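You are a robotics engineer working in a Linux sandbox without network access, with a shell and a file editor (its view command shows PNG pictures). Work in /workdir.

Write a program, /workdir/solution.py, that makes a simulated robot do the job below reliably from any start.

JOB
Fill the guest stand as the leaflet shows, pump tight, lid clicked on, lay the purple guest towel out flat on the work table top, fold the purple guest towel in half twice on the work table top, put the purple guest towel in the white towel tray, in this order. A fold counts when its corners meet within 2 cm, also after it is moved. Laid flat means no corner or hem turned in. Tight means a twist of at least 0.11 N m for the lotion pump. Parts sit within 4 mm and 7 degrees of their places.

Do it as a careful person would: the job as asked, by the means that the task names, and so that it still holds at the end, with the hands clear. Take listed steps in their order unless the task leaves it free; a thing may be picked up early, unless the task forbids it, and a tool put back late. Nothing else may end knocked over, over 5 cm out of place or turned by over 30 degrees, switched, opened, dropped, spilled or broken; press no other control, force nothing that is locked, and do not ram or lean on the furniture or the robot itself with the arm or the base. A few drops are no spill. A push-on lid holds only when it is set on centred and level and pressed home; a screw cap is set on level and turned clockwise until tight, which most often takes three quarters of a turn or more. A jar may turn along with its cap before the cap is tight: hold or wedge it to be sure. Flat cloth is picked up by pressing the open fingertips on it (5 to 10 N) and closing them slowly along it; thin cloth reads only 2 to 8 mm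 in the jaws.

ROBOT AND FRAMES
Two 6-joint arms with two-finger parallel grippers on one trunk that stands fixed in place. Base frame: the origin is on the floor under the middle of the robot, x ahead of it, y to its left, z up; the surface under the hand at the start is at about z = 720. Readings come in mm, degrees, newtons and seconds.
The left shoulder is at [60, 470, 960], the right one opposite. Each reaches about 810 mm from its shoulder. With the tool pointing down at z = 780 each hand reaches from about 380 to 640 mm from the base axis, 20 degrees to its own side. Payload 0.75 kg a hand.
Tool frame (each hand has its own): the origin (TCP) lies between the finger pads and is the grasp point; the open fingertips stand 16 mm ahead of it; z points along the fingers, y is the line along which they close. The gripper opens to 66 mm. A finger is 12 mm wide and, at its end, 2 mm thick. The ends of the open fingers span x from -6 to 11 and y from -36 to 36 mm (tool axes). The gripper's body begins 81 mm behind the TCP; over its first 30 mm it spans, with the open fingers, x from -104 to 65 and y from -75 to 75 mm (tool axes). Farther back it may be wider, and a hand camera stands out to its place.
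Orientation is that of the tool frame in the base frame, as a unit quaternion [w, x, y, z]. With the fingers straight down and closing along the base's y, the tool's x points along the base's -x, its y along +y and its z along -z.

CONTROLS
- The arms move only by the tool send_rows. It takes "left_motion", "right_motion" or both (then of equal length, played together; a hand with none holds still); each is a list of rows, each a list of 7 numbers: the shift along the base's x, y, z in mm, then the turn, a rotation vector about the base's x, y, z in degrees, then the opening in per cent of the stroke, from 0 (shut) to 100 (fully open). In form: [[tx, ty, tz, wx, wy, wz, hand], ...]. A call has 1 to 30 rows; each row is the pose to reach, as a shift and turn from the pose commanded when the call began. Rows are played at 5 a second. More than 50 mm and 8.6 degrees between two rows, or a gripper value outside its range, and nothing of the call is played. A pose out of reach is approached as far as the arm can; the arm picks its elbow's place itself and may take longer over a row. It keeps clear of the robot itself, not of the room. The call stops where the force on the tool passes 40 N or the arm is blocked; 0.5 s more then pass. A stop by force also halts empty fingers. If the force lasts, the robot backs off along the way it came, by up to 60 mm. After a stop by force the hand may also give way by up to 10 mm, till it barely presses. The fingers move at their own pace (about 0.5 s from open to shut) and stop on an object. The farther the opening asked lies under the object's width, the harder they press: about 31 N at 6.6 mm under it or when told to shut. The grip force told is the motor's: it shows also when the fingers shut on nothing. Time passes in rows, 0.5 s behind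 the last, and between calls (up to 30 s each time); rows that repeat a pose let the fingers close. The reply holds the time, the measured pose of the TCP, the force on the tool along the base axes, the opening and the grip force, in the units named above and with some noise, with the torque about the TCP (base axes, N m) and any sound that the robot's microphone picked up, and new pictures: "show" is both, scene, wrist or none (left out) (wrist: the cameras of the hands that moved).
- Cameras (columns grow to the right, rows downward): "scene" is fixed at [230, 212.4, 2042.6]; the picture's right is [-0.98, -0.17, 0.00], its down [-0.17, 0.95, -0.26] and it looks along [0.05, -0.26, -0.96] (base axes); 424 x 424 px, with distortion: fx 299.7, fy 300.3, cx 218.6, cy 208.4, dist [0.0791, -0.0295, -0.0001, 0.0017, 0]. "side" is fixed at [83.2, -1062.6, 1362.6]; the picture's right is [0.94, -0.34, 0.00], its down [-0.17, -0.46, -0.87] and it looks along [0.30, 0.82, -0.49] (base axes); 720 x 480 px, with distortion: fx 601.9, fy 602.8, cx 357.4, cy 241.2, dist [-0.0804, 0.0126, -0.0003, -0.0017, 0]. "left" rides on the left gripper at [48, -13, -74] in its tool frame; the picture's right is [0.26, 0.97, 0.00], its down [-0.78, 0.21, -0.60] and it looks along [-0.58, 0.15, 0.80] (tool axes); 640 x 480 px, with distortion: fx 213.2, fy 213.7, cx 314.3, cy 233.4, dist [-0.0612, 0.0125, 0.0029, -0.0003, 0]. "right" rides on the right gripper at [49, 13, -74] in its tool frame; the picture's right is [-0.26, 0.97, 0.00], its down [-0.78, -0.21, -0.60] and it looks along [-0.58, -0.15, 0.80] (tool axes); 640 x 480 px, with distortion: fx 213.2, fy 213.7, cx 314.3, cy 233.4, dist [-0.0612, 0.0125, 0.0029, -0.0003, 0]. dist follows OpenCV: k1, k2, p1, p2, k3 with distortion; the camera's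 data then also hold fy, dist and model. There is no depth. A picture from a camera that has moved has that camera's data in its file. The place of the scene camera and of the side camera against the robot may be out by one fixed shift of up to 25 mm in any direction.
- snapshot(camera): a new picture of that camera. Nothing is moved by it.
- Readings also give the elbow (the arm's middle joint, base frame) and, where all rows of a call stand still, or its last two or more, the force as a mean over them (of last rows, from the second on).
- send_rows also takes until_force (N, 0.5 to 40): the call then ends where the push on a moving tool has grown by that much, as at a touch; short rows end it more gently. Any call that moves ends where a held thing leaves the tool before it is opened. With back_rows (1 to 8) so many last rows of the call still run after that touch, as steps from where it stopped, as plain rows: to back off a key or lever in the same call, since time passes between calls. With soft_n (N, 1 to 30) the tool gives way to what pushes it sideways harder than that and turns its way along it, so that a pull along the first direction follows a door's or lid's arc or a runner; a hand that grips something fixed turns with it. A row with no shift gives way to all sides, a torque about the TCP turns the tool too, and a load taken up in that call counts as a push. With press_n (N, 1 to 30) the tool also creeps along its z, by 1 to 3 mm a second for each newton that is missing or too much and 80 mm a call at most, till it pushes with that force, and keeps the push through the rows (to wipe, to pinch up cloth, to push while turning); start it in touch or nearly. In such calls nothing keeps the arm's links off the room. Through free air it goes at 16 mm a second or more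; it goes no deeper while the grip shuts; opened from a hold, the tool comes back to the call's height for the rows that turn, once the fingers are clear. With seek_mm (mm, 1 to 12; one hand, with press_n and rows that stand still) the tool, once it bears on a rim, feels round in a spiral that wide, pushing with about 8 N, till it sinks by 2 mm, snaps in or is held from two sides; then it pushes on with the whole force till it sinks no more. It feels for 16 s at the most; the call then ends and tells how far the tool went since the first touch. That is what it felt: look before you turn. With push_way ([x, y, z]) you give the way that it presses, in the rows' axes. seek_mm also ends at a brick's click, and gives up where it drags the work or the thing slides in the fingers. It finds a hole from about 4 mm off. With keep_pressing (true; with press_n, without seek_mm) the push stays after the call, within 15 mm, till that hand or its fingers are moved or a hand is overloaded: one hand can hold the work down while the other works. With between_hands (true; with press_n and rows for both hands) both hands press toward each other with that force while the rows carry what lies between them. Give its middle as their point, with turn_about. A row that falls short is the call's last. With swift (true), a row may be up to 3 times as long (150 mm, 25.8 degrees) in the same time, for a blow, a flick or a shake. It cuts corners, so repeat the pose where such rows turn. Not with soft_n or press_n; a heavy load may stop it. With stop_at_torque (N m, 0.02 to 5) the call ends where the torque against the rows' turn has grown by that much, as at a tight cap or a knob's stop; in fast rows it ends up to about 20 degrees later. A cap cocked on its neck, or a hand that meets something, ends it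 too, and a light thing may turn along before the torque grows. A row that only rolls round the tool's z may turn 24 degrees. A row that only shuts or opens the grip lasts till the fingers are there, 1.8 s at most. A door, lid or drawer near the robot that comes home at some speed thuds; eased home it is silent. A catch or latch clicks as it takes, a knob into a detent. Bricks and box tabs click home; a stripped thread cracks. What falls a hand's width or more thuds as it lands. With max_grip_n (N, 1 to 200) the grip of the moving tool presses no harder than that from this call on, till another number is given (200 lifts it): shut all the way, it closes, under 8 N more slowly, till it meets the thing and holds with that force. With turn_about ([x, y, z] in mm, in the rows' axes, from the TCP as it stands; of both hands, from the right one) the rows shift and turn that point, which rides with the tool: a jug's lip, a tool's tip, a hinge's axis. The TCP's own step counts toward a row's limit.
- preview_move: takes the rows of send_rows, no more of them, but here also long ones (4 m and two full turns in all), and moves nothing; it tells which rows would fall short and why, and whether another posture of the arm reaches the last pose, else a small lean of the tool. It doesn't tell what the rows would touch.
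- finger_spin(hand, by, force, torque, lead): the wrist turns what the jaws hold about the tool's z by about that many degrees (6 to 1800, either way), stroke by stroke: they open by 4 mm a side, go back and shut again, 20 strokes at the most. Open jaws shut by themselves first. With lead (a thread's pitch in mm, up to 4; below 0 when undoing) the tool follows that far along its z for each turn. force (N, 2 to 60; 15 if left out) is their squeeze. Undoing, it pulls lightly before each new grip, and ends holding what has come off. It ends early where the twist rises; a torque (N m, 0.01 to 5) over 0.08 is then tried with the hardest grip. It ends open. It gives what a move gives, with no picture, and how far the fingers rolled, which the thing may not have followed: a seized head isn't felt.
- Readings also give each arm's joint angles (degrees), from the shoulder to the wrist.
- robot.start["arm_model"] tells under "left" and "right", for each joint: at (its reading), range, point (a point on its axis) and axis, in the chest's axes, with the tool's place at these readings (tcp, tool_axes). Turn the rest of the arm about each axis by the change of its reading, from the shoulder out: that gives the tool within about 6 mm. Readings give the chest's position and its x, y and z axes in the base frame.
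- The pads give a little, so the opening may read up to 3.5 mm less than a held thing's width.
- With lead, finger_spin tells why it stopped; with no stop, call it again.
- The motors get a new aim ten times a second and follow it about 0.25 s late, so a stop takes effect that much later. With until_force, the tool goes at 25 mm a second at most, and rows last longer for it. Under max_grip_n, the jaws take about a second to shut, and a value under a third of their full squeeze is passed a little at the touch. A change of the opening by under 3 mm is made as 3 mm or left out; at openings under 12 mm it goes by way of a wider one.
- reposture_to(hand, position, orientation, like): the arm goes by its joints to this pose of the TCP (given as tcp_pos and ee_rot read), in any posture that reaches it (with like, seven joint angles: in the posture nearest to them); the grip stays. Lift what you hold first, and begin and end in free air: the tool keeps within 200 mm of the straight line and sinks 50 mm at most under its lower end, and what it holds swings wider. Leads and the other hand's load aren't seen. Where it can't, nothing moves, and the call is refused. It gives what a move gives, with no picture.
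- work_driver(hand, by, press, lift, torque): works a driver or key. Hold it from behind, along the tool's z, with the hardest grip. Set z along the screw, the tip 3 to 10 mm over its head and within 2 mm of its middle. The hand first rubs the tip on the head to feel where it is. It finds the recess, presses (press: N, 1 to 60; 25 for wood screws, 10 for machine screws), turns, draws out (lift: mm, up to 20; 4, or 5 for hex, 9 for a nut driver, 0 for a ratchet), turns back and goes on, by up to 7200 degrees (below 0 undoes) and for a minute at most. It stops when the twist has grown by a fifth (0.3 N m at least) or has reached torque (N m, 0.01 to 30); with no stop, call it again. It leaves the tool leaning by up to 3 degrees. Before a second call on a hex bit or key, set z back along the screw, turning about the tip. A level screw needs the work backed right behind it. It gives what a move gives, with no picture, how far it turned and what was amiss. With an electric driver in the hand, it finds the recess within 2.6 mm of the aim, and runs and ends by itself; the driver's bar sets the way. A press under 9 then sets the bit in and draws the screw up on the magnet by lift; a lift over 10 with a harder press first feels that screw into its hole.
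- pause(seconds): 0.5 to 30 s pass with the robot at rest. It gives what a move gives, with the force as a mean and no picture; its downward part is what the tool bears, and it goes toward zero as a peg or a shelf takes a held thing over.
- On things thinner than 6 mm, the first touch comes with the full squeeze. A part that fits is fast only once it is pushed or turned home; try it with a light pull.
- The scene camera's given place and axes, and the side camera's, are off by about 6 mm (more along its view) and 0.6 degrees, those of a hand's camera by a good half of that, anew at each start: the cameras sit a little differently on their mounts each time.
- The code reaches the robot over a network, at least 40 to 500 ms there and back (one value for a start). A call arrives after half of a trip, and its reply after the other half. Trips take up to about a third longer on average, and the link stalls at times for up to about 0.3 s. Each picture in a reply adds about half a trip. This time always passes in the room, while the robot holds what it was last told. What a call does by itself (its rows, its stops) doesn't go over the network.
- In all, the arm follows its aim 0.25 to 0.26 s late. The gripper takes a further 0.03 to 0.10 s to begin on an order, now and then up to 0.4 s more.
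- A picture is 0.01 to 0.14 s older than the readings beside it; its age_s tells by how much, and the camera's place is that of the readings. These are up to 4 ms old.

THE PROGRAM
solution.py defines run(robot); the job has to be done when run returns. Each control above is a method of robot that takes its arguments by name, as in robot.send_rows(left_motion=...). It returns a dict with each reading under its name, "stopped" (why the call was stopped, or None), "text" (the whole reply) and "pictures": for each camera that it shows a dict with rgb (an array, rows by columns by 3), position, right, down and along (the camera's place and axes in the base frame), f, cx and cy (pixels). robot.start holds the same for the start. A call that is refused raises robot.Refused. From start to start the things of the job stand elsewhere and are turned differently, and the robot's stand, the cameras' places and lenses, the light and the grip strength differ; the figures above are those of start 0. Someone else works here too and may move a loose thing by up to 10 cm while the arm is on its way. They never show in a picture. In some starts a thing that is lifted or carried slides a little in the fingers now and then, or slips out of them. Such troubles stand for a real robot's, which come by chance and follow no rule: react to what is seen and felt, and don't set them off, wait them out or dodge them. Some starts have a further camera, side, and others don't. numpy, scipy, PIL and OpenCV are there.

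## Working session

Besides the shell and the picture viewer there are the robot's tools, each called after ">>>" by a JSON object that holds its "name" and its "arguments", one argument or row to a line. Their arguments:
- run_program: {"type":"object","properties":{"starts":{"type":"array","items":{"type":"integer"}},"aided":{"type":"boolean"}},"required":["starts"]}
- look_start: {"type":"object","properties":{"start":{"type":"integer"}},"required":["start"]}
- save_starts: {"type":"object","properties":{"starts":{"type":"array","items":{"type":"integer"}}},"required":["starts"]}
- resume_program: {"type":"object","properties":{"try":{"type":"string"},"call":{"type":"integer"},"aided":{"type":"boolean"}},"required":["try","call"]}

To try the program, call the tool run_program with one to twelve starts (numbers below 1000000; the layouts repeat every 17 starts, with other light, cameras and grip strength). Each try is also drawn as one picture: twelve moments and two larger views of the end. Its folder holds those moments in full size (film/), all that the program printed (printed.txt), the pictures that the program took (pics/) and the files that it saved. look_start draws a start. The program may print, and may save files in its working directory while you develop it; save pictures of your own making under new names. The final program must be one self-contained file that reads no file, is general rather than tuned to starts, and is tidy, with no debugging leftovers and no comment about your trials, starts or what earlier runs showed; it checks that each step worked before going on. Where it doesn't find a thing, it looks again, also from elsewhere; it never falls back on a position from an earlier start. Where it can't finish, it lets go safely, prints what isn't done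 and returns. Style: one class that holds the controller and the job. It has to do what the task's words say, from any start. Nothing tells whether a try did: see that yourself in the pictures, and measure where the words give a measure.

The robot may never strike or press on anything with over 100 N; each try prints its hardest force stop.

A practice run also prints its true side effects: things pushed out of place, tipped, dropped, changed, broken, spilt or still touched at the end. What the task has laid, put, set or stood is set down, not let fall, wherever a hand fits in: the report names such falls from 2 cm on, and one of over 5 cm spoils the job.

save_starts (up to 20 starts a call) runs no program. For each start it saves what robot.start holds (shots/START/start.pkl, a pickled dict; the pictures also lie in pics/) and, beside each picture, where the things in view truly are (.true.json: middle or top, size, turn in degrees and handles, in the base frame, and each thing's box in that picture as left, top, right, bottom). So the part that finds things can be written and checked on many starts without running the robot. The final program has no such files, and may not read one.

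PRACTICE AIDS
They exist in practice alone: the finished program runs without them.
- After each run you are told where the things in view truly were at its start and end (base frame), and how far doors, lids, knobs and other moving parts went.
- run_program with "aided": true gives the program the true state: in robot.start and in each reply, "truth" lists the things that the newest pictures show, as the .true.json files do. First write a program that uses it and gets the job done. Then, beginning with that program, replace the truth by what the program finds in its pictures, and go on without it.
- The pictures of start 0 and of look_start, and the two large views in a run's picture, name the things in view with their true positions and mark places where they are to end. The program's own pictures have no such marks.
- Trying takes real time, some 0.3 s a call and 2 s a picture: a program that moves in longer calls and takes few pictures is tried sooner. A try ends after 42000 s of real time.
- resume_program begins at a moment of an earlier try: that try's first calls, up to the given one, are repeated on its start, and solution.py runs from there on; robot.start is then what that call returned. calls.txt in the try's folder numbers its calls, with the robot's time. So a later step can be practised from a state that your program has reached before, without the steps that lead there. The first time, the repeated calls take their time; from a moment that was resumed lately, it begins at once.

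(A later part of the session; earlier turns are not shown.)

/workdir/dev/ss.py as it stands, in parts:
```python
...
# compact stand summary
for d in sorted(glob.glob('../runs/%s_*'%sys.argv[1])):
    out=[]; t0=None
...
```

>>> {"name": "run_program", "arguments": {
  "starts": [93,94,95,96,97,98,99,100,101,102,103,104],
  "aided": true
}}

```text
start 93: the program ran to its end; ended at 529 s after 221 calls; force stops 0; side effects: none; picture: runs/059_start93/film.png
truly, at the start (base frame, mm): guest stand middle [510.0, -390.0, 745.0], turned -90.0 degrees; round soap dish middle [375.0, -315.0, 739.0], turned -90.0 degrees; round rose soap middle [310.0, -315.0, 736.0], turned -90.0 degrees; tooth mug middle [376.0, -388.0, 763.0], turned -90.0 degrees; guest toothbrush middle [275.0, -406.0, 736.0], turned 0.0 degrees; lotion flask middle [311.0, -372.0, 763.0], turned -90.0 degrees; cotton wool pot middle [316.0, -433.0, 745.0], turned -90.0 degrees; lotion pump middle [368.0, -470.0, 759.0], turned -90.0 degrees; wooden pot lid middle [478.0, -442.0, 756.0], turned -90.0 degrees; purple guest towel middle [426.0, -70.0, 739.0], its own corners [[344.0, 19.0, 724.0], [419.0, -93.0, 723.0], [344.0, -180.0, 723.0], [556.0, -42.0, 723.0]], 30% lying open; work table top top [600.0, -38.0, 720.0], turned -90.0 degrees; guest towel tray top [421.0, 283.0, 725.0], turned -73.0 degrees; toiletries tray middle [328.0, -390.0, 745.0], turned -90.0 degrees; white towel tray middle [421.0, 283.0, 735.0], turned -73.0 degrees
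truly, at the end (base frame, mm): guest stand middle [510.0, -390.0, 745.0], turned -90.0 degrees; round soap dish middle [476.0, -348.0, 744.0], turned -90.0 degrees; round rose soap middle [477.0, -348.0, 760.0], turned -101.0 degrees; tooth mug middle [539.0, -393.0, 768.0], turned -91.0 degrees; guest toothbrush middle [546.0, -467.0, 807.0], turned -90.0 degrees; lotion flask middle [541.0, -319.0, 768.0], turned 130.0 degrees; cotton wool pot middle [479.0, -441.0, 750.0], turned -63.0 degrees; lotion pump middle [536.0, -319.0, 796.0], turned -90.0 degrees; wooden pot lid middle [479.0, -441.0, 774.0], turned 42.0 degrees; purple guest towel middle [426.0, -70.0, 739.0], its own corners [[344.0, 19.0, 724.0], [419.0, -93.0, 723.0], [344.0, -180.0, 723.0], [556.0, -42.0, 723.0]], 30% lying open; work table top top [600.0, -38.0, 720.0], turned -90.0 degrees; guest towel tray top [421.0, 283.0, 725.0], turned -73.0 degrees; toiletries tray middle [328.0, -390.0, 745.0], turned -90.0 degrees; white towel tray middle [421.0, 283.0, 735.0], turned -73.0 degrees; guest stand leaflet middle [853.0, -234.0, 853.0], turned -83.0 degrees; damp guest towel middle [452.0, -822.0, 775.0], its own corners [[543.0, -791.0, 763.0], [444.0, -736.0, 763.0], [294.0, -914.0, 763.0], [549.0, -928.0, 764.0]], 49% lying open
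STAND DONE

start 94: the program ran to its end; ended at 600 s after 237 calls; force stops 0; side effects: none; picture: runs/059_start94/film.png
truly, at the start (base frame, mm): guest stand middle [510.0, -390.0, 745.0], turned -90.0 degrees; round soap dish middle [366.0, -333.0, 739.0], turned -91.0 degrees; round rose soap middle [301.0, -332.0, 736.0], turned -91.0 degrees; tooth mug middle [366.0, -406.0, 763.0], turned -91.0 degrees; guest toothbrush middle [265.0, -422.0, 736.0], turned -1.0 degrees; lotion flask middle [301.0, -389.0, 763.0], turned -91.0 degrees; cotton wool pot middle [305.0, -450.0, 745.0], turned -91.0 degrees; lotion pump middle [356.0, -488.0, 759.0], turned -91.0 degrees; wooden pot lid middle [478.0, -442.0, 756.0], turned -90.0 degrees; purple guest towel middle [426.0, -70.0, 739.0], its own corners [[344.0, 19.0, 724.0], [419.0, -93.0, 723.0], [344.0, -180.0, 723.0], [556.0, -41.0, 723.0]], 30% lying open; work table top top [600.0, -38.0, 720.0], turned -90.0 degrees; guest towel tray top [431.0, 292.0, 725.0], turned -78.0 degrees; toiletries tray middle [318.0, -407.0, 745.0], turned -91.0 degrees; white towel tray middle [431.0, 292.0, 735.0], turned -78.0 degrees
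truly, at the end (base frame, mm): guest stand middle [510.0, -390.0, 745.0], turned -90.0 degrees; round soap dish middle [476.0, -348.0, 744.0], turned -92.0 degrees; round rose soap middle [478.0, -348.0, 760.0], turned -101.0 degrees; tooth mug middle [539.0, -393.0, 768.0], turned -91.0 degrees; guest toothbrush middle [546.0, -468.0, 807.0], turned -90.0 degrees; lotion flask middle [539.0, -321.0, 768.0], turned -27.0 degrees; cotton wool pot middle [479.0, -442.0, 750.0], turned -60.0 degrees; lotion pump middle [534.0, -321.0, 795.0], turned -91.0 degrees; wooden pot lid middle [479.0, -442.0, 774.0], turned 49.0 degrees; purple guest towel middle [426.0, -70.0, 739.0], its own corners [[344.0, 19.0, 724.0], [419.0, -93.0, 723.0], [344.0, -180.0, 723.0], [556.0, -41.0, 723.0]], 30% lying open; work table top top [600.0, -38.0, 720.0], turned -90.0 degrees; guest towel tray top [431.0, 292.0, 725.0], turned -78.0 degrees; white towel tray middle [431.0, 292.0, 735.0], turned -78.0 degrees; toiletries tray middle [318.0, -407.0, 745.0], turned -91.0 degrees; guest stand leaflet middle [860.0, -231.0, 853.0], turned -93.0 degrees
STAND DONE

start 95: the program ran to its end; ended at 601 s after 278 calls; force stops 0; side effects: none; picture: runs/059_start95/film.png
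truly, at the start (base frame, mm): guest stand middle [589.0, -392.0, 745.0], turned -87.0 degrees; round soap dish middle [425.0, -315.0, 739.0], turned -90.0 degrees; round rose soap middle [360.0, -315.0, 736.0], turned -90.0 degrees; tooth mug middle [426.0, -388.0, 763.0], turned -90.0 degrees; guest toothbrush middle [325.0, -406.0, 736.0], turned 0.0 degrees; lotion flask middle [361.0, -372.0, 763.0], turned -90.0 degrees; cotton wool pot middle [366.0, -433.0, 745.0], turned -90.0 degrees; lotion pump middle [418.0, -470.0, 759.0], turned -90.0 degrees; wooden pot lid middle [559.0, -445.0, 756.0], turned -87.0 degrees; purple guest towel middle [476.0, -70.0, 739.0], its own corners [[394.0, 19.0, 724.0], [469.0, -93.0, 723.0], [394.0, -180.0, 723.0], [606.0, -42.0, 723.0]], 30% lying open; work table top top [650.0, -38.0, 720.0], turned -90.0 degrees; guest towel tray top [466.0, 252.0, 725.0], turned -73.0 degrees; toiletries tray middle [378.0, -390.0, 745.0], turned -90.0 degrees; white towel tray middle [466.0, 252.0, 735.0], turned -73.0 degrees
truly, at the end (base frame, mm): guest stand middle [588.0, -392.0, 745.0], turned -87.0 degrees; round soap dish middle [551.0, -351.0, 744.0], turned -90.0 degrees; round rose soap middle [552.0, -351.0, 760.0], turned -100.0 degrees; tooth mug middle [617.0, -394.0, 768.0], turned -89.0 degrees; guest toothbrush middle [628.0, -467.0, 807.0], turned -86.0 degrees; lotion flask middle [614.0, -320.0, 768.0], turned 6.0 degrees; cotton wool pot middle [560.0, -444.0, 750.0], turned -41.0 degrees; lotion pump middle [608.0, -320.0, 796.0], turned -90.0 degrees; wooden pot lid middle [560.0, -444.0, 774.0], turned 42.0 degrees; purple guest towel middle [476.0, -70.0, 739.0], its own corners [[394.0, 19.0, 724.0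], [469.0, -93.0, 723.0], [394.0, -180.0, 723.0], [606.0, -42.0, 723.0]], 30% lying open; work table top top [650.0, -38.0, 720.0], turned -90.0 degrees; guest towel tray top [466.0, 252.0, 725.0], turned -73.0 degrees; toiletries tray middle [379.0, -391.0, 745.0], turned -90.0 degrees; white towel tray middle [466.0, 252.0, 735.0], turned -73.0 degrees; guest stand leaflet middle [929.0, -254.0, 853.0], turned -91.0 degrees; wet flannel middle [797.0, -780.0, 775.0], its own corners [[923.0, -762.0, 763.0], [836.0, -758.0, 763.0], [650.0, -811.0, 763.0], [843.0, -874.0, 763.0]], 49% lying open
STAND DONE

start 96: the program ran to its end; ended at 467 s after 225 calls; force stops 0; side effects: none; picture: runs/059_start96/film.png
truly, at the start (base frame, mm): guest stand middle [460.0, -390.0, 745.0], turned -90.0 degrees; round soap dish middle [325.0, -315.0, 739.0], turned -90.0 degrees; round rose soap middle [260.0, -315.0, 736.0], turned -90.0 degrees; tooth mug middle [326.0, -388.0, 763.0], turned -90.0 degrees; guest toothbrush middle [225.0, -406.0, 736.0], turned 0.0 degrees; lotion flask middle [261.0, -372.0, 763.0], turned -90.0 degrees; cotton wool pot middle [266.0, -433.0, 745.0], turned -90.0 degrees; lotion pump middle [318.0, -470.0, 759.0], turned -90.0 degrees; wooden pot lid middle [428.0, -442.0, 756.0], turned -90.0 degrees; purple guest towel middle [376.0, -70.0, 739.0], its own corners [[294.0, 19.0, 724.0], [369.0, -93.0, 723.0], [294.0, -180.0, 723.0], [506.0, -42.0, 723.0]], 30% lying open; work table top top [550.0, -38.0, 720.0], turned -90.0 degrees; guest towel tray top [408.0, 295.0, 725.0], turned -93.0 degrees; toiletries tray middle [278.0, -390.0, 745.0], turned -90.0 degrees; white towel tray middle [408.0,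 295.0, 735.0], turned -93.0 degrees; damp guest towel middle [402.0, -822.0, 775.0], its own corners [[493.0, -791.0, 763.0], [394.0, -736.0, 763.0], [244.0, -914.0, 763.0], [499.0, -928.0, 764.0]], 49% lying open
truly, at the end (base frame, mm): guest stand middle [461.0, -390.0, 745.0], turned -90.0 degrees; round soap dish middle [426.0, -349.0, 744.0], turned -90.0 degrees; round rose soap middle [429.0, -348.0, 760.0], turned -101.0 degrees; tooth mug middle [490.0, -393.0, 768.0], turned -90.0 degrees; guest toothbrush middle [497.0, -467.0, 807.0], turned -90.0 degrees; lotion flask middle [491.0, -320.0, 768.0], turned -111.0 degrees; cotton wool pot middle [430.0, -441.0, 750.0], turned 159.0 degrees; lotion pump middle [485.0, -320.0, 796.0], turned -92.0 degrees; wooden pot lid middle [430.0, -441.0, 774.0], turned 49.0 degrees; purple guest towel middle [376.0, -70.0, 739.0], its own corners [[294.0, 19.0, 724.0], [369.0, -93.0, 723.0], [294.0, -180.0, 723.0], [506.0, -42.0, 723.0]], 30% lying open; work table top top [550.0, -38.0, 720.0], turned -90.0 degrees; guest towel tray top [408.0, 295.0, 725.0], turned -93.0 degrees; white towel tray middle [408.0, 295.0, 735.0], turned -93.0 degrees; toiletries tray middle [278.0, -390.0, 745.0], turned -90.0 degrees; guest stand leaflet middle [776.0, -205.0, 853.0], turned -83.0 degrees; damp guest towel middle [402.0, -822.0, 775.0], its own corners [[493.0, -791.0, 763.0], [394.0, -736.0, 763.0], [244.0, -914.0, 763.0], [499.0, -928.0, 764.0]], 49% lying open
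STAND DONE

start 97: the program ran to its end; ended at 651 s after 274 calls; force stops 0; side effects: none; picture: runs/059_start97/film.png
truly, at the start (base frame, mm): guest stand middle [530.0, -392.0, 745.0], turned -93.0 degrees; round soap dish middle [375.0, -315.0, 739.0], turned -90.0 degrees; round rose soap middle [310.0, -315.0, 736.0], turned -90.0 degrees; tooth mug middle [376.0, -388.0, 763.0], turned -90.0 degrees; guest toothbrush middle [275.0, -406.0, 736.0], turned 0.0 degrees; lotion flask middle [311.0, -372.0, 763.0], turned -90.0 degrees; cotton wool pot middle [316.0, -433.0, 745.0], turned -90.0 degrees; lotion pump middle [368.0, -470.0, 759.0], turned -90.0 degrees; wooden pot lid middle [496.0, -442.0, 756.0], turned -93.0 degrees; purple guest towel middle [426.0, -70.0, 739.0], its own corners [[344.0, 19.0, 724.0], [419.0, -93.0, 723.0], [344.0, -180.0, 723.0], [556.0, -42.0, 723.0]], 30% lying open; work table top top [600.0, -38.0, 720.0], turned -90.0 degrees; guest towel tray top [401.0, 290.0, 725.0], turned -101.0 degrees; toiletries tray middle [328.0, -390.0, 745.0], turned -90.0 degrees; white towel tray middle [401.0, 290.0, 735.0], turned -101.0 degrees; damp guest towel middle [452.0, -822.0, 775.0], its own corners [[543.0, -791.0, 763.0], [444.0, -736.0, 763.0], [294.0, -914.0, 763.0], [549.0, -928.0, 764.0]], 49% lying open
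truly, at the end (base frame, mm): guest stand middle [530.0, -392.0, 745.0], turned -94.0 degrees; round soap dish middle [500.0, -348.0, 744.0], turned -51.0 degrees; round rose soap middle [501.0, -347.0, 760.0], turned -100.0 degrees; tooth mug middle [559.0, -396.0, 768.0], turned -92.0 degrees; guest toothbrush middle [560.0, -472.0, 807.0], turned -93.0 degrees; lotion flask middle [564.0, -324.0, 768.0], turned -127.0 degrees; cotton wool pot middle [495.0, -442.0, 750.0], turned -56.0 degrees; lotion pump middle [559.0, -323.0, 795.0], turned -97.0 degrees; wooden pot lid middle [495.0, -442.0, 774.0], turned 40.0 degrees; purple guest towel middle [426.0, -70.0, 739.0], its own corners [[344.0, 19.0, 724.0], [419.0, -93.0, 723.0], [344.0, -180.0, 723.0], [556.0, -42.0, 723.0]], 30% lying open; work table top top [600.0, -38.0, 720.0], turned -90.0 degrees; guest towel tray top [401.0, 290.0, 725.0], turned -101.0 degrees; white towel tray middle [401.0, 290.0, 735.0], turned -101.0 degrees; toiletries tray middle [328.0, -390.0, 745.0], turned -90.0 degrees; guest stand leaflet middle [878.0, -195.0, 853.0], turned -92.0 degrees; wet flannel middle [747.0, -780.0, 775.0], its own corners [[873.0, -762.0, 763.0], [786.0, -758.0, 763.0], [600.0, -811.0, 763.0], [793.0, -874.0, 763.0]], 49% lying open
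the dish has tipped in the fingers
STAND DONE

start 98: the program ran to its end; ended at 540 s after 233 calls; force stops 0; side effects: none; picture: runs/059_start98/film.png
truly, at the start (base frame, mm): guest stand middle [460.0, -490.0, 745.0], turned -90.0 degrees; round soap dish middle [325.0, -415.0, 739.0], turned -90.0 degrees; round rose soap middle [260.0, -415.0, 736.0], turned -90.0 degrees; tooth mug middle [326.0, -488.0, 763.0], turned -90.0 degrees; guest toothbrush middle [225.0, -505.0, 736.0], turned 0.0 degrees; lotion flask middle [261.0, -472.0, 763.0], turned -90.0 degrees; cotton wool pot middle [266.0, -533.0, 745.0], turned -90.0 degrees; lotion pump middle [318.0, -570.0, 759.0], turned -90.0 degrees; wooden pot lid middle [428.0, -542.0, 756.0], turned -90.0 degrees; purple guest towel middle [376.0, -170.0, 739.0], its own corners [[294.0, -81.0, 724.0], [369.0, -193.0, 723.0], [294.0, -280.0, 723.0], [506.0, -142.0, 723.0]], 30% lying open; work table top top [550.0, -138.0, 720.0], turned -90.0 degrees; guest towel tray top [363.0, 159.0, 725.0], turned -92.0 degrees; toiletries tray middle [278.0, -490.0, 745.0], turned -90.0 degrees; white towel tray middle [363.0, 159.0, 735.0], turned -92.0 degrees
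truly, at the end (base frame, mm): guest stand middle [460.0, -490.0, 745.0], turned -90.0 degrees; round soap dish middle [427.0, -447.0, 744.0], turned -103.0 degrees; round rose soap middle [426.0, -449.0, 760.0], turned 109.0 degrees; tooth mug middle [489.0, -492.0, 768.0], turned -91.0 degrees; guest toothbrush middle [495.0, -567.0, 807.0], turned -89.0 degrees; lotion flask middle [489.0, -420.0, 768.0], turned -127.0 degrees; cotton wool pot middle [429.0, -543.0, 750.0], turned -19.0 degrees; lotion pump middle [484.0, -420.0, 796.0], turned -94.0 degrees; wooden pot lid middle [429.0, -543.0, 774.0], turned 70.0 degrees; purple guest towel middle [376.0, -170.0, 739.0], its own corners [[294.0, -81.0, 724.0], [369.0, -193.0, 723.0], [294.0, -280.0, 723.0], [506.0, -142.0, 723.0]], 30% lying open; work table top top [550.0, -138.0, 720.0], turned -90.0 degrees; guest towel tray top [363.0, 159.0, 725.0], turned -92.0 degrees; toiletries tray middle [279.0, -490.0, 745.0], turned -90.0 degrees; guest stand leaflet middle [770.0, -351.0, 853.0], turned -99.0 degrees; white towel tray middle [363.0, 159.0, 735.0], turned -92.0 degrees; wet flannel middle [697.0, -880.0, 775.0], its own corners [[824.0, -862.0, 763.0], [736.0, -857.0, 763.0], [551.0, -911.0, 763.0], [743.0, -973.0, 763.0]], 49% lying open
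STAND DONE

start 99: the program ran to its end; ended at 581 s after 276 calls; force stops 0; side effects: none; picture: runs/059_start99/film.png
truly, at the start (base frame, mm): guest stand middle [510.0, -390.0, 745.0], turned -90.0 degrees; round soap dish middle [363.0, -325.0, 739.0], turned -87.0 degrees; round rose soap middle [298.0, -328.0, 736.0], turned -87.0 degrees; tooth mug middle [368.0, -398.0, 763.0], turned -87.0 degrees; guest toothbrush middle [268.0, -420.0, 736.0], turned 3.0 degrees; lotion flask middle [302.0, -385.0, 763.0], turned -87.0 degrees; cotton wool pot middle [310.0, -446.0, 745.0], turned -87.0 degrees; lotion pump middle [364.0, -480.0, 759.0], turned -87.0 degrees; wooden pot lid middle [478.0, -442.0, 756.0], turned -90.0 degrees; purple guest towel middle [426.0, -70.0, 739.0], its own corners [[344.0, 19.0, 724.0], [419.0, -93.0, 723.0], [344.0, -180.0, 723.0], [556.0, -42.0, 723.0]], 30% lying open; work table top top [600.0, -38.0, 720.0], turned -90.0 degrees; guest towel tray top [429.0, 293.0, 725.0], turned -103.0 degrees; toiletries tray middle [320.0, -402.0, 745.0], turned -87.0 degrees; white towel tray middle [429.0, 293.0, 735.0], turned -103.0 degrees
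truly, at the end (base frame, mm): guest stand middle [507.0, -391.0, 745.0], turned -90.0 degrees; round soap dish middle [473.0, -349.0, 744.0], turned -87.0 degrees; round rose soap middle [474.0, -348.0, 760.0], turned -87.0 degrees; tooth mug middle [536.0, -394.0, 768.0], turned -87.0 degrees; guest toothbrush middle [543.0, -468.0, 807.0], turned -90.0 degrees; lotion flask middle [538.0, -321.0, 768.0], turned -100.0 degrees; cotton wool pot middle [476.0, -442.0, 750.0], turned 153.0 degrees; lotion pump middle [533.0, -321.0, 795.0], turned -91.0 degrees; wooden pot lid middle [476.0, -442.0, 774.0], turned 49.0 degrees; purple guest towel middle [426.0, -70.0, 739.0], its own corners [[344.0, 19.0, 724.0], [419.0, -93.0, 723.0], [344.0, -180.0, 723.0], [556.0, -42.0, 723.0]], 30% lying open; work table top top [600.0, -38.0, 720.0], turned -90.0 degrees; guest towel tray top [429.0, 293.0, 725.0], turned -103.0 degrees; toiletries tray middle [320.0, -402.0, 745.0], turned -87.0 degrees; white towel tray middle [429.0, 293.0, 735.0], turned -103.0 degrees; guest stand leaflet middle [861.0, -251.0, 853.0], turned -97.0 degrees; damp guest towel middle [452.0, -822.0, 775.0], its own corners [[543.0, -791.0, 763.0], [444.0, -736.0, 763.0], [294.0, -914.0, 763.0], [549.0, -928.0, 764.0]], 49% lying open
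STAND DONE

start 100: the program ran to its end; ended at 482 s after 231 calls; force stops 0; side effects: none; picture: runs/059_start100/film.png
truly, at the start (base frame, mm): guest stand middle [460.0, -390.0, 745.0], turned -90.0 degrees; round soap dish middle [326.0, -322.0, 739.0], turned -91.0 degrees; round rose soap middle [261.0, -321.0, 736.0], turned -91.0 degrees; tooth mug middle [325.0, -395.0, 763.0], turned -91.0 degrees; guest toothbrush middle [224.0, -411.0, 736.0], turned -1.0 degrees; lotion flask middle [261.0, -378.0, 763.0], turned -91.0 degrees; cotton wool pot middle [264.0, -439.0, 745.0], turned -91.0 degrees; lotion pump middle [315.0, -477.0, 759.0], turned -91.0 degrees; wooden pot lid middle [428.0, -442.0, 756.0], turned -90.0 degrees; purple guest towel middle [376.0, -70.0, 739.0], its own corners [[294.0, 19.0, 724.0], [369.0, -93.0, 723.0], [294.0, -180.0, 723.0], [506.0, -42.0, 723.0]], 30% lying open; work table top top [550.0, -38.0, 720.0], turned -90.0 degrees; guest towel tray top [389.0, 272.0, 725.0], turned -73.0 degrees; toiletries tray middle [277.0, -397.0, 745.0], turned -91.0 degrees; white towel tray middle [389.0, 272.0, 735.0], turned -73.0 degrees; damp guest towel middle [402.0, -822.0, 775.0], its own corners [[493.0, -791.0, 763.0], [394.0, -736.0, 763.0], [244.0, -914.0, 763.0], [499.0, -928.0, 764.0]], 49% lying open
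truly, at the end (base frame, mm): guest stand middle [461.0, -390.0, 745.0], turned -90.0 degrees; round soap dish middle [427.0, -349.0, 744.0], turned -91.0 degrees; round rose soap middle [425.0, -347.0, 760.0], turned -91.0 degrees; tooth mug middle [490.0, -393.0, 768.0], turned -90.0 degrees; guest toothbrush middle [497.0, -468.0, 807.0], turned -90.0 degrees; lotion flask middle [491.0, -319.0, 768.0], turned -133.0 degrees; cotton wool pot middle [430.0, -442.0, 750.0], turned 163.0 degrees; lotion pump middle [486.0, -319.0, 795.0], turned -92.0 degrees; wooden pot lid middle [430.0, -442.0, 774.0], turned 50.0 degrees; purple guest towel middle [376.0, -70.0, 739.0], its own corners [[294.0, 19.0, 724.0], [369.0, -93.0, 723.0], [294.0, -180.0, 723.0], [506.0, -42.0, 723.0]], 30% lying open; work table top top [550.0, -38.0, 720.0], turned -90.0 degrees; guest towel tray top [389.0, 272.0, 725.0], turned -73.0 degrees; white towel tray middle [389.0, 272.0, 735.0], turned -73.0 degrees; toiletries tray middle [277.0, -396.0, 745.0], turned -91.0 degrees; guest stand leaflet middle [794.0, -239.0, 853.0], turned -93.0 degrees; wet flannel middle [697.0, -780.0, 775.0], its own corners [[823.0, -762.0, 763.0], [736.0, -758.0, 763.0], [550.0, -811.0, 763.0], [743.0, -874.0, 763.0]], 49% lying open
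STAND DONE

start 101: the program ran to its end; ended at 514 s after 238 calls; force stops 0; side effects: none; picture: runs/059_start101/film.png
truly, at the start (base frame, mm): guest stand middle [560.0, -340.0, 745.0], turned -90.0 degrees; round soap dish middle [425.0, -265.0, 739.0], turned -90.0 degrees; round rose soap middle [360.0, -265.0, 736.0], turned -90.0 degrees; tooth mug middle [426.0, -338.0, 763.0], turned -90.0 degrees; guest toothbrush middle [325.0, -356.0, 736.0], turned 0.0 degrees; lotion flask middle [361.0, -322.0, 763.0], turned -90.0 degrees; cotton wool pot middle [366.0, -383.0, 745.0], turned -90.0 degrees; lotion pump middle [418.0, -420.0, 759.0], turned -90.0 degrees; wooden pot lid middle [528.0, -392.0, 756.0], turned -90.0 degrees; purple guest towel middle [476.0, -20.0, 739.0], its own corners [[394.0, 69.0, 724.0], [469.0, -43.0, 723.0], [394.0, -130.0, 723.0], [606.0, 8.0, 723.0]], 30% lying open; work table top top [650.0, 12.0, 720.0], turned -90.0 degrees; guest towel tray top [482.0, 339.0, 725.0], turned -86.0 degrees; toiletries tray middle [378.0, -340.0, 745.0], turned -90.0 degrees
truly, at the end (base frame, mm): guest stand middle [559.0, -340.0, 745.0], turned -89.0 degrees; round soap dish middle [525.0, -299.0, 744.0], turned -90.0 degrees; round rose soap middle [524.0, -300.0, 760.0], turned -90.0 degrees; tooth mug middle [589.0, -342.0, 768.0], turned -88.0 degrees; guest toothbrush middle [597.0, -416.0, 807.0], turned -89.0 degrees; lotion flask middle [587.0, -270.0, 768.0], turned -105.0 degrees; cotton wool pot middle [529.0, -393.0, 750.0], turned -52.0 degrees; lotion pump middle [582.0, -270.0, 796.0], turned -92.0 degrees; wooden pot lid middle [529.0, -393.0, 774.0], turned 30.0 degrees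; purple guest towel middle [476.0, -20.0, 739.0], its own corners [[394.0, 69.0, 724.0], [469.0, -43.0, 723.0], [394.0, -130.0, 723.0], [606.0, 8.0, 723.0]], 30% lying open; work table top top [650.0, 12.0, 720.0], turned -90.0 degrees; guest towel tray top [482.0, 339.0, 725.0], turned -86.0 degrees; toiletries tray middle [378.0, -340.0, 745.0], turned -90.0 degrees; white towel tray middle [482.0, 339.0, 735.0], turned -86.0 degrees; guest stand leaflet middle [904.0, -203.0, 853.0], turned -97.0 degrees; damp guest towel middle [502.0, -772.0, 775.0], its own corners [[593.0, -741.0, 763.0], [494.0, -686.0, 763.0], [344.0, -864.0, 763.0], [599.0, -878.0, 764.0]], 49% lying open
STAND DONE

start 102: the program ran to its end; ended at 564 s after 228 calls; force stops 0; side effects: none; picture: runs/059_start102/film.png
truly, at the start (base frame, mm): guest stand middle [510.0, -390.0, 745.0], turned -90.0 degrees; round soap dish middle [369.0, -325.0, 739.0], turned -94.0 degrees; round rose soap middle [304.0, -321.0, 736.0], turned -94.0 degrees; tooth mug middle [365.0, -398.0, 763.0], turned -94.0 degrees; guest toothbrush middle [263.0, -408.0, 736.0], turned -4.0 degrees; lotion flask middle [301.0, -378.0, 763.0], turned -94.0 degrees; cotton wool pot middle [302.0, -439.0, 745.0], turned -94.0 degrees; lotion pump middle [351.0, -479.0, 759.0], turned -94.0 degrees; wooden pot lid middle [478.0, -442.0, 756.0], turned -90.0 degrees; purple guest towel middle [426.0, -70.0, 739.0], its own corners [[344.0, 19.0, 724.0], [419.0, -93.0, 723.0], [344.0, -180.0, 723.0], [556.0, -42.0, 723.0]], 30% lying open; work table top top [600.0, -38.0, 720.0], turned -90.0 degrees; guest towel tray top [456.0, 278.0, 725.0], turned -85.0 degrees; toiletries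 tray middle [317.0, -397.0, 745.0], turned -94.0 degrees; white towel tray middle [456.0, 278.0, 735.0], turned -85.0 degrees
truly, at the end (base frame, mm): guest stand middle [509.0, -390.0, 745.0], turned -91.0 degrees; round soap dish middle [476.0, -349.0, 744.0], turned -105.0 degrees; round rose soap middle [477.0, -349.0, 760.0], turned -134.0 degrees; tooth mug middle [538.0, -393.0, 768.0], turned -95.0 degrees; guest toothbrush middle [545.0, -467.0, 807.0], turned -90.0 degrees; lotion flask middle [540.0, -320.0, 768.0], turned 110.0 degrees; cotton wool pot middle [478.0, -442.0, 750.0], turned 8.0 degrees; lotion pump middle [535.0, -320.0, 796.0], turned -91.0 degrees; wooden pot lid middle [478.0, -442.0, 774.0], turned 46.0 degrees; purple guest towel middle [426.0, -70.0, 739.0], its own corners [[344.0, 19.0, 724.0], [419.0, -93.0, 723.0], [344.0, -180.0, 723.0], [556.0, -42.0, 723.0]], 30% lying open; work table top top [600.0, -38.0, 720.0], turned -90.0 degrees; guest towel tray top [456.0, 278.0, 725.0], turned -85.0 degrees; toiletries tray middle [317.0, -397.0, 745.0], turned -94.0 degrees; white towel tray middle [456.0, 278.0, 735.0], turned -85.0 degrees; guest stand leaflet middle [872.0, -249.0, 853.0], turned -94.0 degrees
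the right arm was stopped: stopped in row 9 (right hand): the held thing left the tool; the commanded pose is now the measured one
STAND DONE

start 103: the program ran to its end; ended at 519 s after 237 calls; force stops 0; side effects: none; picture: runs/059_start103/film.png
truly, at the start (base frame, mm): guest stand middle [510.0, -390.0, 745.0], turned -90.0 degrees; round soap dish middle [375.0, -315.0, 739.0], turned -90.0 degrees; round rose soap middle [310.0, -315.0, 736.0], turned -90.0 degrees; tooth mug middle [376.0, -388.0, 763.0], turned -90.0 degrees; guest toothbrush middle [275.0, -406.0, 736.0], turned 0.0 degrees; lotion flask middle [311.0, -372.0, 763.0], turned -90.0 degrees; cotton wool pot middle [316.0, -433.0, 745.0], turned -90.0 degrees; lotion pump middle [368.0, -470.0, 759.0], turned -90.0 degrees; wooden pot lid middle [478.0, -442.0, 756.0], turned -90.0 degrees; purple guest towel middle [426.0, -70.0, 739.0], its own corners [[344.0, 19.0, 724.0], [419.0, -93.0, 723.0], [344.0, -180.0, 723.0], [556.0, -42.0, 723.0]], 30% lying open; work table top top [600.0, -38.0, 720.0], turned -90.0 degrees; guest towel tray top [403.0, 280.0, 725.0], turned -89.0 degrees; toiletries tray middle [328.0, -390.0, 745.0], turned -90.0 degrees; white towel tray middle [403.0, 280.0, 735.0], turned -89.0 degrees; muddy handkerchief middle [97.0, -782.0, 761.0], its own corners [[217.0, -702.0, 761.0], [24.0, -662.0, 761.0], [-17.0, -857.0, 761.0], [176.0, -897.0, 761.0]], 100% lying open; damp guest towel middle [452.0, -822.0, 775.0], its own corners [[543.0, -791.0, 763.0], [444.0, -736.0, 763.0], [294.0, -914.0, 763.0], [549.0, -928.0, 764.0]], 49% lying open
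truly, at the end (base frame, mm): guest stand middle [510.0, -390.0, 745.0], turned -90.0 degrees; round soap dish middle [477.0, -347.0, 744.0], turned -89.0 degrees; round rose soap middle [476.0, -348.0, 760.0], turned -100.0 degrees; tooth mug middle [539.0, -392.0, 768.0], turned -90.0 degrees; guest toothbrush middle [545.0, -467.0, 807.0], turned -91.0 degrees; lotion flask middle [541.0, -320.0, 768.0], turned -123.0 degrees; cotton wool pot middle [479.0, -442.0, 750.0], turned -38.0 degrees; lotion pump middle [536.0, -320.0, 795.0], turned -92.0 degrees; wooden pot lid middle [479.0, -442.0, 774.0], turned 49.0 degrees; purple guest towel middle [426.0, -70.0, 739.0], its own corners [[344.0, 19.0, 724.0], [419.0, -93.0, 723.0], [344.0, -180.0, 723.0], [556.0, -42.0, 723.0]], 30% lying open; work table top top [600.0, -38.0, 720.0], turned -90.0 degrees; guest towel tray top [403.0, 280.0, 725.0], turned -89.0 degrees; toiletries tray middle [328.0, -390.0, 745.0], turned -90.0 degrees; white towel tray middle [403.0, 280.0, 735.0], turned -89.0 degrees; guest stand leaflet middle [858.0, -203.0, 853.0], turned -85.0 degrees; damp guest towel middle [452.0, -822.0, 775.0], its own corners [[543.0, -791.0, 763.0], [444.0, -736.0, 763.0], [294.0, -914.0, 763.0], [549.0, -928.0, 764.0]], 49% lying open
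the right arm was stopped: stopped in row 5 (right hand): the held thing left the tool; the commanded pose is now the measured one
STAND DONE

start 104: the program ran to its end; ended at 541 s after 245 calls; force stops 0; side effects: none; picture: runs/059_start104/film.png
truly, at the start (base frame, mm): guest stand middle [510.0, -440.0, 745.0], turned -90.0 degrees; round soap dish middle [373.0, -388.0, 739.0], turned -94.0 degrees; round rose soap middle [308.0, -383.0, 736.0], turned -94.0 degrees; tooth mug middle [369.0, -460.0, 763.0], turned -94.0 degrees; guest toothbrush middle [267.0, -470.0, 736.0], turned -4.0 degrees; lotion flask middle [305.0, -440.0, 763.0], turned -94.0 degrees; cotton wool pot middle [306.0, -501.0, 745.0], turned -94.0 degrees; lotion pump middle [354.0, -542.0, 759.0], turned -94.0 degrees; wooden pot lid middle [478.0, -492.0, 756.0], turned -90.0 degrees; purple guest towel middle [426.0, -120.0, 739.0], its own corners [[344.0, -31.0, 724.0], [419.0, -143.0, 723.0], [344.0, -230.0, 723.0], [556.0, -92.0, 723.0]], 30% lying open; work table top top [600.0, -88.0, 720.0], turned -90.0 degrees; guest towel tray top [414.0, 245.0, 725.0], turned -58.0 degrees; toiletries tray middle [321.0, -459.0, 745.0], turned -94.0 degrees; white towel tray middle [414.0, 245.0, 735.0], turned -58.0 degrees
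truly, at the end (base frame, mm): guest stand middle [509.0, -440.0, 745.0], turned -90.0 degrees; round soap dish middle [474.0, -399.0, 744.0], turned -104.0 degrees; round rose soap middle [474.0, -397.0, 760.0], turned -104.0 degrees; tooth mug middle [538.0, -442.0, 768.0], turned -134.0 degrees; guest toothbrush middle [545.0, -517.0, 807.0], turned -92.0 degrees; lotion flask middle [540.0, -369.0, 768.0], turned 132.0 degrees; cotton wool pot middle [479.0, -493.0, 750.0], turned -64.0 degrees; lotion pump middle [534.0, -369.0, 795.0], turned -92.0 degrees; wooden pot lid middle [479.0, -493.0, 774.0], turned 48.0 degrees; purple guest towel middle [426.0, -120.0, 739.0], its own corners [[344.0, -31.0, 724.0], [419.0, -143.0, 723.0], [344.0, -230.0, 723.0], [556.0, -92.0, 723.0]], 30% lying open; work table top top [600.0, -88.0, 720.0], turned -90.0 degrees; guest towel tray top [414.0, 245.0, 725.0], turned -58.0 degrees; toiletries tray middle [321.0, -459.0, 745.0], turned -94.0 degrees; white towel tray middle [414.0, 245.0, 735.0], turned -58.0 degrees; guest stand leaflet middle [830.0, -292.0, 853.0], turned -97.0 degrees; wet flannel middle [747.0, -830.0, 775.0], its own corners [[873.0, -812.0, 763.0], [786.0, -808.0, 763.0], [600.0, -861.0, 763.0], [793.0, -924.0, 763.0]], 49% lying open
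STAND DONE
```

```bash
cd /workdir/dev; for s in 102 103; do grep -B6 -A12 "NOTE the right arm" ../runs/059_start$s/log.txt | cut -c1-200; echo; done; grep -H "left the tool" ../runs/05[3489]*/log.txt | grep "STOP" | awk '{print $1,$3}' | sed 's/..\/runs\///; s/\/log.txt://' | awk '$2<235' | tr '\n' ';'; grep -h "load 33\|load 9" ../runs/059*/log.txt | wc -l; python ss.py 059 | cut -c1-250
```

```text
  STOP 194 stopped in row 5 (right hand): it sank and bears again, or is held from two sides; the commanded pose is now the measured one ['the right tool went since the first touch: [-0.1, 0.1, -0.6]'
  lid 14 [ 4.  -0.3 -7.3] heard: snap
check lid [ 3.1 -0.7  0.1] 0.88 TRUE lid [-30. -53.  42.] tilt 0 yaw 46.0
check again [ 3.6 -0.5  0.2] 0.96
== lay the soap in its dish (198) 497.6
  STOP 205 stopped in row 9 (right hand): the held thing left the tool; the commanded pose is now the measured one ['stopped in row 9 (right hand): the held thing left the tool; the commanded pose is 
NOTE the right arm was stopped: stopped in row 9 (right hand): the held thing left the tool; the commanded pose is now the measured one 206 517.6
    load 1 0.89 [ 1.3 -0.  26.7] [0.1 1.1]
    load 1 0.95 [ 1.5 -0.1 26.5] [-0.1  0.2]
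    load 1 0.92 [ 1.5 -0.1 26.5] [0.2 0.2]
    load 1 0.97 [ 1.5 -0.1 26.5] [0.2 0.7]
    load 1 0.94 [ 1.5 -0.2 26.6] [0.3 0.5]
  aligned 4 [ 1.   0.1 -0.3]
  lowered 0.8872276928450447 [-0.6 -1.5  0.9] [2.9, 1.2, 0.3]
  seated [ 0.7 -1.4  0.1] [2.9, -0.3, 2.8]
check soap [ 0.7 -1.3  0.1] 0.76 TRUE soap [-33.  40.  29.] tilt 0 yaw -134.0
STAND ['mug [29. -2. 10.] tilt 0 yaw -95.0', 'flask [30. 71. 10.] tilt 0 yaw 110.0', 'pot [-30. -53.  10.] tilt 0 yaw 8.0', 'dish [-34.  40.  10.] tilt 0 yaw -105.0', 'soap [-33.  40.  29.] tilt 0 yaw
== find the towel tray (228) 563.2

  aligned 2 [ 0.6  0.3 -0.2]
  lowered -1.1752764140178442 [-0.   0.4  4.8] [1.7, 0.1, -3.0]
  seated [ 0.3  0.6 -0.1] [1.1, -0.3, 3.1]
check pot [0.2 0.2 0.2] 0.75 TRUE pot [-32. -52.  10.] tilt 0 yaw -40.0
== stand the dish in its well (183) 409.7
  STOP 190 stopped in row 5 (right hand): the held thing left the tool; the commanded pose is now the measured one ['stopped in row 5 (right hand): the held thing left the tool; the commanded pose is 
NOTE the right arm was stopped: stopped in row 5 (right hand): the held thing left the tool; the commanded pose is now the measured one 191 427.9
    load 1 0.93 [ 2.5 -0.  28.1] [0.2 0.3]
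    load 1 0.91 [ 2.4 -0.1 28.3] [-0.1 -0.3]
  aligned 1 [0.3 0.3 0.1]
    load 1 0.85 [ 2.1 -0.2 28.3] [-0.2 -0.1]
  lowered 3.3058905433782684 [-1.4  0.2  9.3] [-4.0, -1.0, -1.0]
  seated [0.  1.3 1. ] [-3.4, -1.1, 5.9]
check dish [-0.2  1.5 -0.4] 0.95 TRUE dish [-33.  43.  10.] tilt 0 yaw -89.0
== click the lid on (209) 461.7
    load 1 0.98 [ 5.1  0.1 28.3] [0.6 0.7]
    load 1 1.0 [ 5.2  0.1 28.3] [-0.1  0.3]
  aligned 1 [ 0.9 -0.2  1.9]
    load 1 0.98 [ 5.2  0.1 28.3] [0.6 0.4]

053_start17 234;053_start19 142;054_start35 19;054_start35 204;054_start45 232;059_start102 205;059_start103 190;12
start100 | things(0)0 | mug(3)9 -0! | flask(19)37 0! | pump(36)69 7 6 1!t | pump(70)137 Htttttt HtttT | nozzle(102)211 H | lid(113)235 | toothbrush(123)255 -1! | bristles(153)320 G | pot(164)353 2! | dish(182)390 1! | lid(196)416 1 STOP209:it sank an
    STAND [mug [29 -3 10] yaw -90, flask [30 71 10] yaw -133, pot [-31 -52 10] yaw 163, dish [-34 41 10] yaw -91, soap [-36 43 29] yaw -91, pump [25 71 43] yaw -92, lid [-31 -52 42] yaw 50, brush [ 36 -78 10] yaw -90]
start101 | things(0)0 | mug(3)9 -4! | flask(18)38 -3! | pump(33)70 -4!t | pump(65)136 H Htttttt HttT | nozzle(103)225 H | lid(115)250 STOP119:the force on the tool change | toothbrush(127)273 -2! | bristles(157)346 G | pot(174)384 -1! | dish(187)413 
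    STAND [mug [30 -3 10] yaw -88, flask [29 70 10] yaw -105, pot [-31 -52 10] yaw -52, dish [-33 42 10] yaw -90, soap [-34 41 29] yaw -90, pump [24 70 43] yaw -92, lid [-31 -52 42] yaw 30, brush [ 37 -77 10] yaw -89]
start102 | things(0)0 | mug(5)15 -1! | flask(17)43 -1! | pump(31)76 -2!t | pump(56)138 Htttttt HttttT | nozzle(88)223 H | lid(100)249 | toothbrush(112)275 -0! | bristles(145)361 G | pot(155)393 4! | dish(167)424 -0! | lid(182)458 2 STOP194:it sank an
    STAND [mug [29 -2 10] yaw -95, flask [30 71 10] yaw 110, pot [-30 -53 10] yaw 8, dish [-34 40 10] yaw -105, soap [-33 40 29] yaw -134, pump [25 70 43] yaw -91, lid [-30 -53 42] yaw 46, brush [ 37 -76 10] yaw -90]
start103 | things(0)0 | mug(4)11 0! | flask(19)38 -2! | pump(32)66 -1!t | pump(61)126 Htttttt HttTt | nozzle(94)201 H | lid(104)222 | toothbrush(116)248 -0! | bristles(147)324 G G | pot(169)380 -1! | dish(183)409 STOP190:the held thing left the tool 
    STAND [mug [29 -2 10] yaw -90, flask [31 70 10] yaw -123, pot [-31 -52 10] yaw -38, dish [-33 43 10] yaw -89, soap [-34 42 29] yaw -100, pump [26 70 43] yaw -92, lid [-31 -52 42] yaw 49, brush [ 35 -77 10] yaw -91]
start104 | things(0)0 | mug(3)11 -1! | flask(19)44 8 -1! | pump(37)79 -3!t | pump(66)138 Htttttt HtttT | nozzle(100)219 H | lid(110)241 | toothbrush(122)265 0! | bristles(152)337 G G G | pot(189)422 -0! | dish(202)451 1! | lid(217)480 2 STOP228:it sa
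    STAND [mug [29 -2 10] yaw -134, flask [31 71 10] yaw 132, pot [-30 -53 10] yaw -64, dish [-35 41 10] yaw -104, soap [-35 43 29] yaw -104, pump [25 71 43] yaw -92, lid [-30 -53 42] yaw 48, brush [ 36 -77 10] yaw -92]
start93 | things(0)0 | mug(3)11 -3! | flask(21)47 -2! | pump(39)85 -2!t | pump(65)147 Htttttt HttttTT | nozzle(99)234 H | lid(109)258 | toothbrush(122)285 -0! | bristles(151)362 G | pot(164)397 -0! | dish(177)427 0! | lid(191)458 9 STOP203:it sank an
    STAND [mug [29 -3 10] yaw -91, flask [31 71 10] yaw 130, pot [-31 -51 10] yaw -63, dish [-34 42 10] yaw -90, soap [-33 42 29] yaw -101, pump [26 71 43] yaw -90, lid [-31 -51 42] yaw 42, brush [ 36 -77 10] yaw -90]
start94 | things(0)0 | mug(3)11 -2! | flask(17)43 -1! | pump(35)83 -0!t | pump(56)141 Htttttt Httttt HtT | nozzle(103)261 H H | lid(125)318 | toothbrush(136)343 0! | bristles(169)434 G | pot(181)468 1! | dish(194)499 0! | lid(209)532 2 STOP221:it san
    STAND [mug [29 -3 10] yaw -91, flask [29 69 10] yaw -27, pot [-31 -52 10] yaw -60, dish [-34 42 10] yaw -92, soap [-32 42 29] yaw -101, pump [24 69 43] yaw -91, lid [-31 -52 42] yaw 49, brush [ 36 -78 10] yaw -90]
start95 | things(0)0 | mug(3)10 -0! | flask(17)38 -3! | pump(36)74 -6!t | pump(72)145 Htttttt Httttt HtttTT | nozzle(123)262 H | lid(136)293 | toothbrush(148)316 -0! | bristles(180)396 STOP185:the force on the tool change STOP193:the force on the too
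    STAND [mug [29 -4 10] yaw -89, flask [30 71 10] yaw 6, pot [-31 -50 10] yaw -41, dish [-35 43 10] yaw -90, soap [-34 43 29] yaw -100, pump [24 71 43] yaw -90, lid [-31 -50 42] yaw 42, brush [ 36 -77 10] yaw -86]
start96 | things(0)0 | mug(5)14 -1! | flask(21)42 -0! | pump(36)72 -1!t | pump(63)127 Htttttt Httttt HT | nozzle(108)226 H | lid(118)239 | toothbrush(130)261 -1! | bristles(157)325 G | pot(166)351 -0! | dish(179)379 1! | lid(196)409 2 STOP207:it sank
    STAND [mug [29 -3 10] yaw -90, flask [30 70 10] yaw -111, pot [-31 -51 10] yaw 159, dish [-35 41 10] yaw -90, soap [-32 42 29] yaw -101, pump [24 70 43] yaw -92, lid [-31 -51 42] yaw 49, brush [ 36 -77 10] yaw -90]
start97 | things(0)0 | mug(7)21 -1! | flask(22)52 -2! | pump(36)86 -0!t | pump(63)151 Htttttt HtttttTt HT | nozzle(111)273 H | lid(122)295 | toothbrush(134)320 -1! | bristles(165)404 G | pot(176)438 4! 4! | dish(201)490 2! NOTE the dish has tipped in
    STAND [mug [29 -2 10] yaw -92, flask [29 70 10] yaw -127, pot [-31 -52 10] yaw -56, dish [-33 42 10] yaw -51, soap [-32 43 29] yaw -100, pump [24 71 43] yaw -97, lid [-31 -52 42] yaw 40, brush [ 36 -78 10] yaw -93]
start98 | things(0)0 | mug(3)10 -1! | flask(16)37 -1! | pump(31)69 0!t | pump(54)124 Htttttt Httttt HT | nozzle(101)234 H | lid(110)249 | toothbrush(123)274 -1! | bristles(165)378 G | pot(175)408 -1! | dish(187)435 0! | lid(203)467 2 STOP215:it sank 
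    STAND [mug [29 -2 10] yaw -91, flask [29 70 10] yaw -127, pot [-31 -53 10] yaw -19, dish [-33 43 10] yaw -103, soap [-34 41 29] yaw 109, pump [24 70 43] yaw -94, lid [-31 -53 42] yaw 70, brush [ 35 -77 10] yaw -89]
start99 | things(0)0 | mug(3)10 -3! | flask(20)40 7 -0! | pump(41)81 -1!t | pump(70)141 Htttttt HtttTtt HT | nozzle(119)252 H | lid(129)269 | toothbrush(142)294 -1! | bristles(172)370 G G | pot(199)432 6 6 4! | dish(229)484 -0! | lid(244)515 2 STOP25
    STAND [mug [29 -3 10] yaw -87, flask [31 70 10] yaw -100, pot [-31 -51 10] yaw 153, dish [-34 42 10] yaw -87, soap [-33 43 29] yaw -87, pump [26 70 43] yaw -91, lid [-31 -51 42] yaw 49, brush [ 36 -77 10] yaw -90]
```

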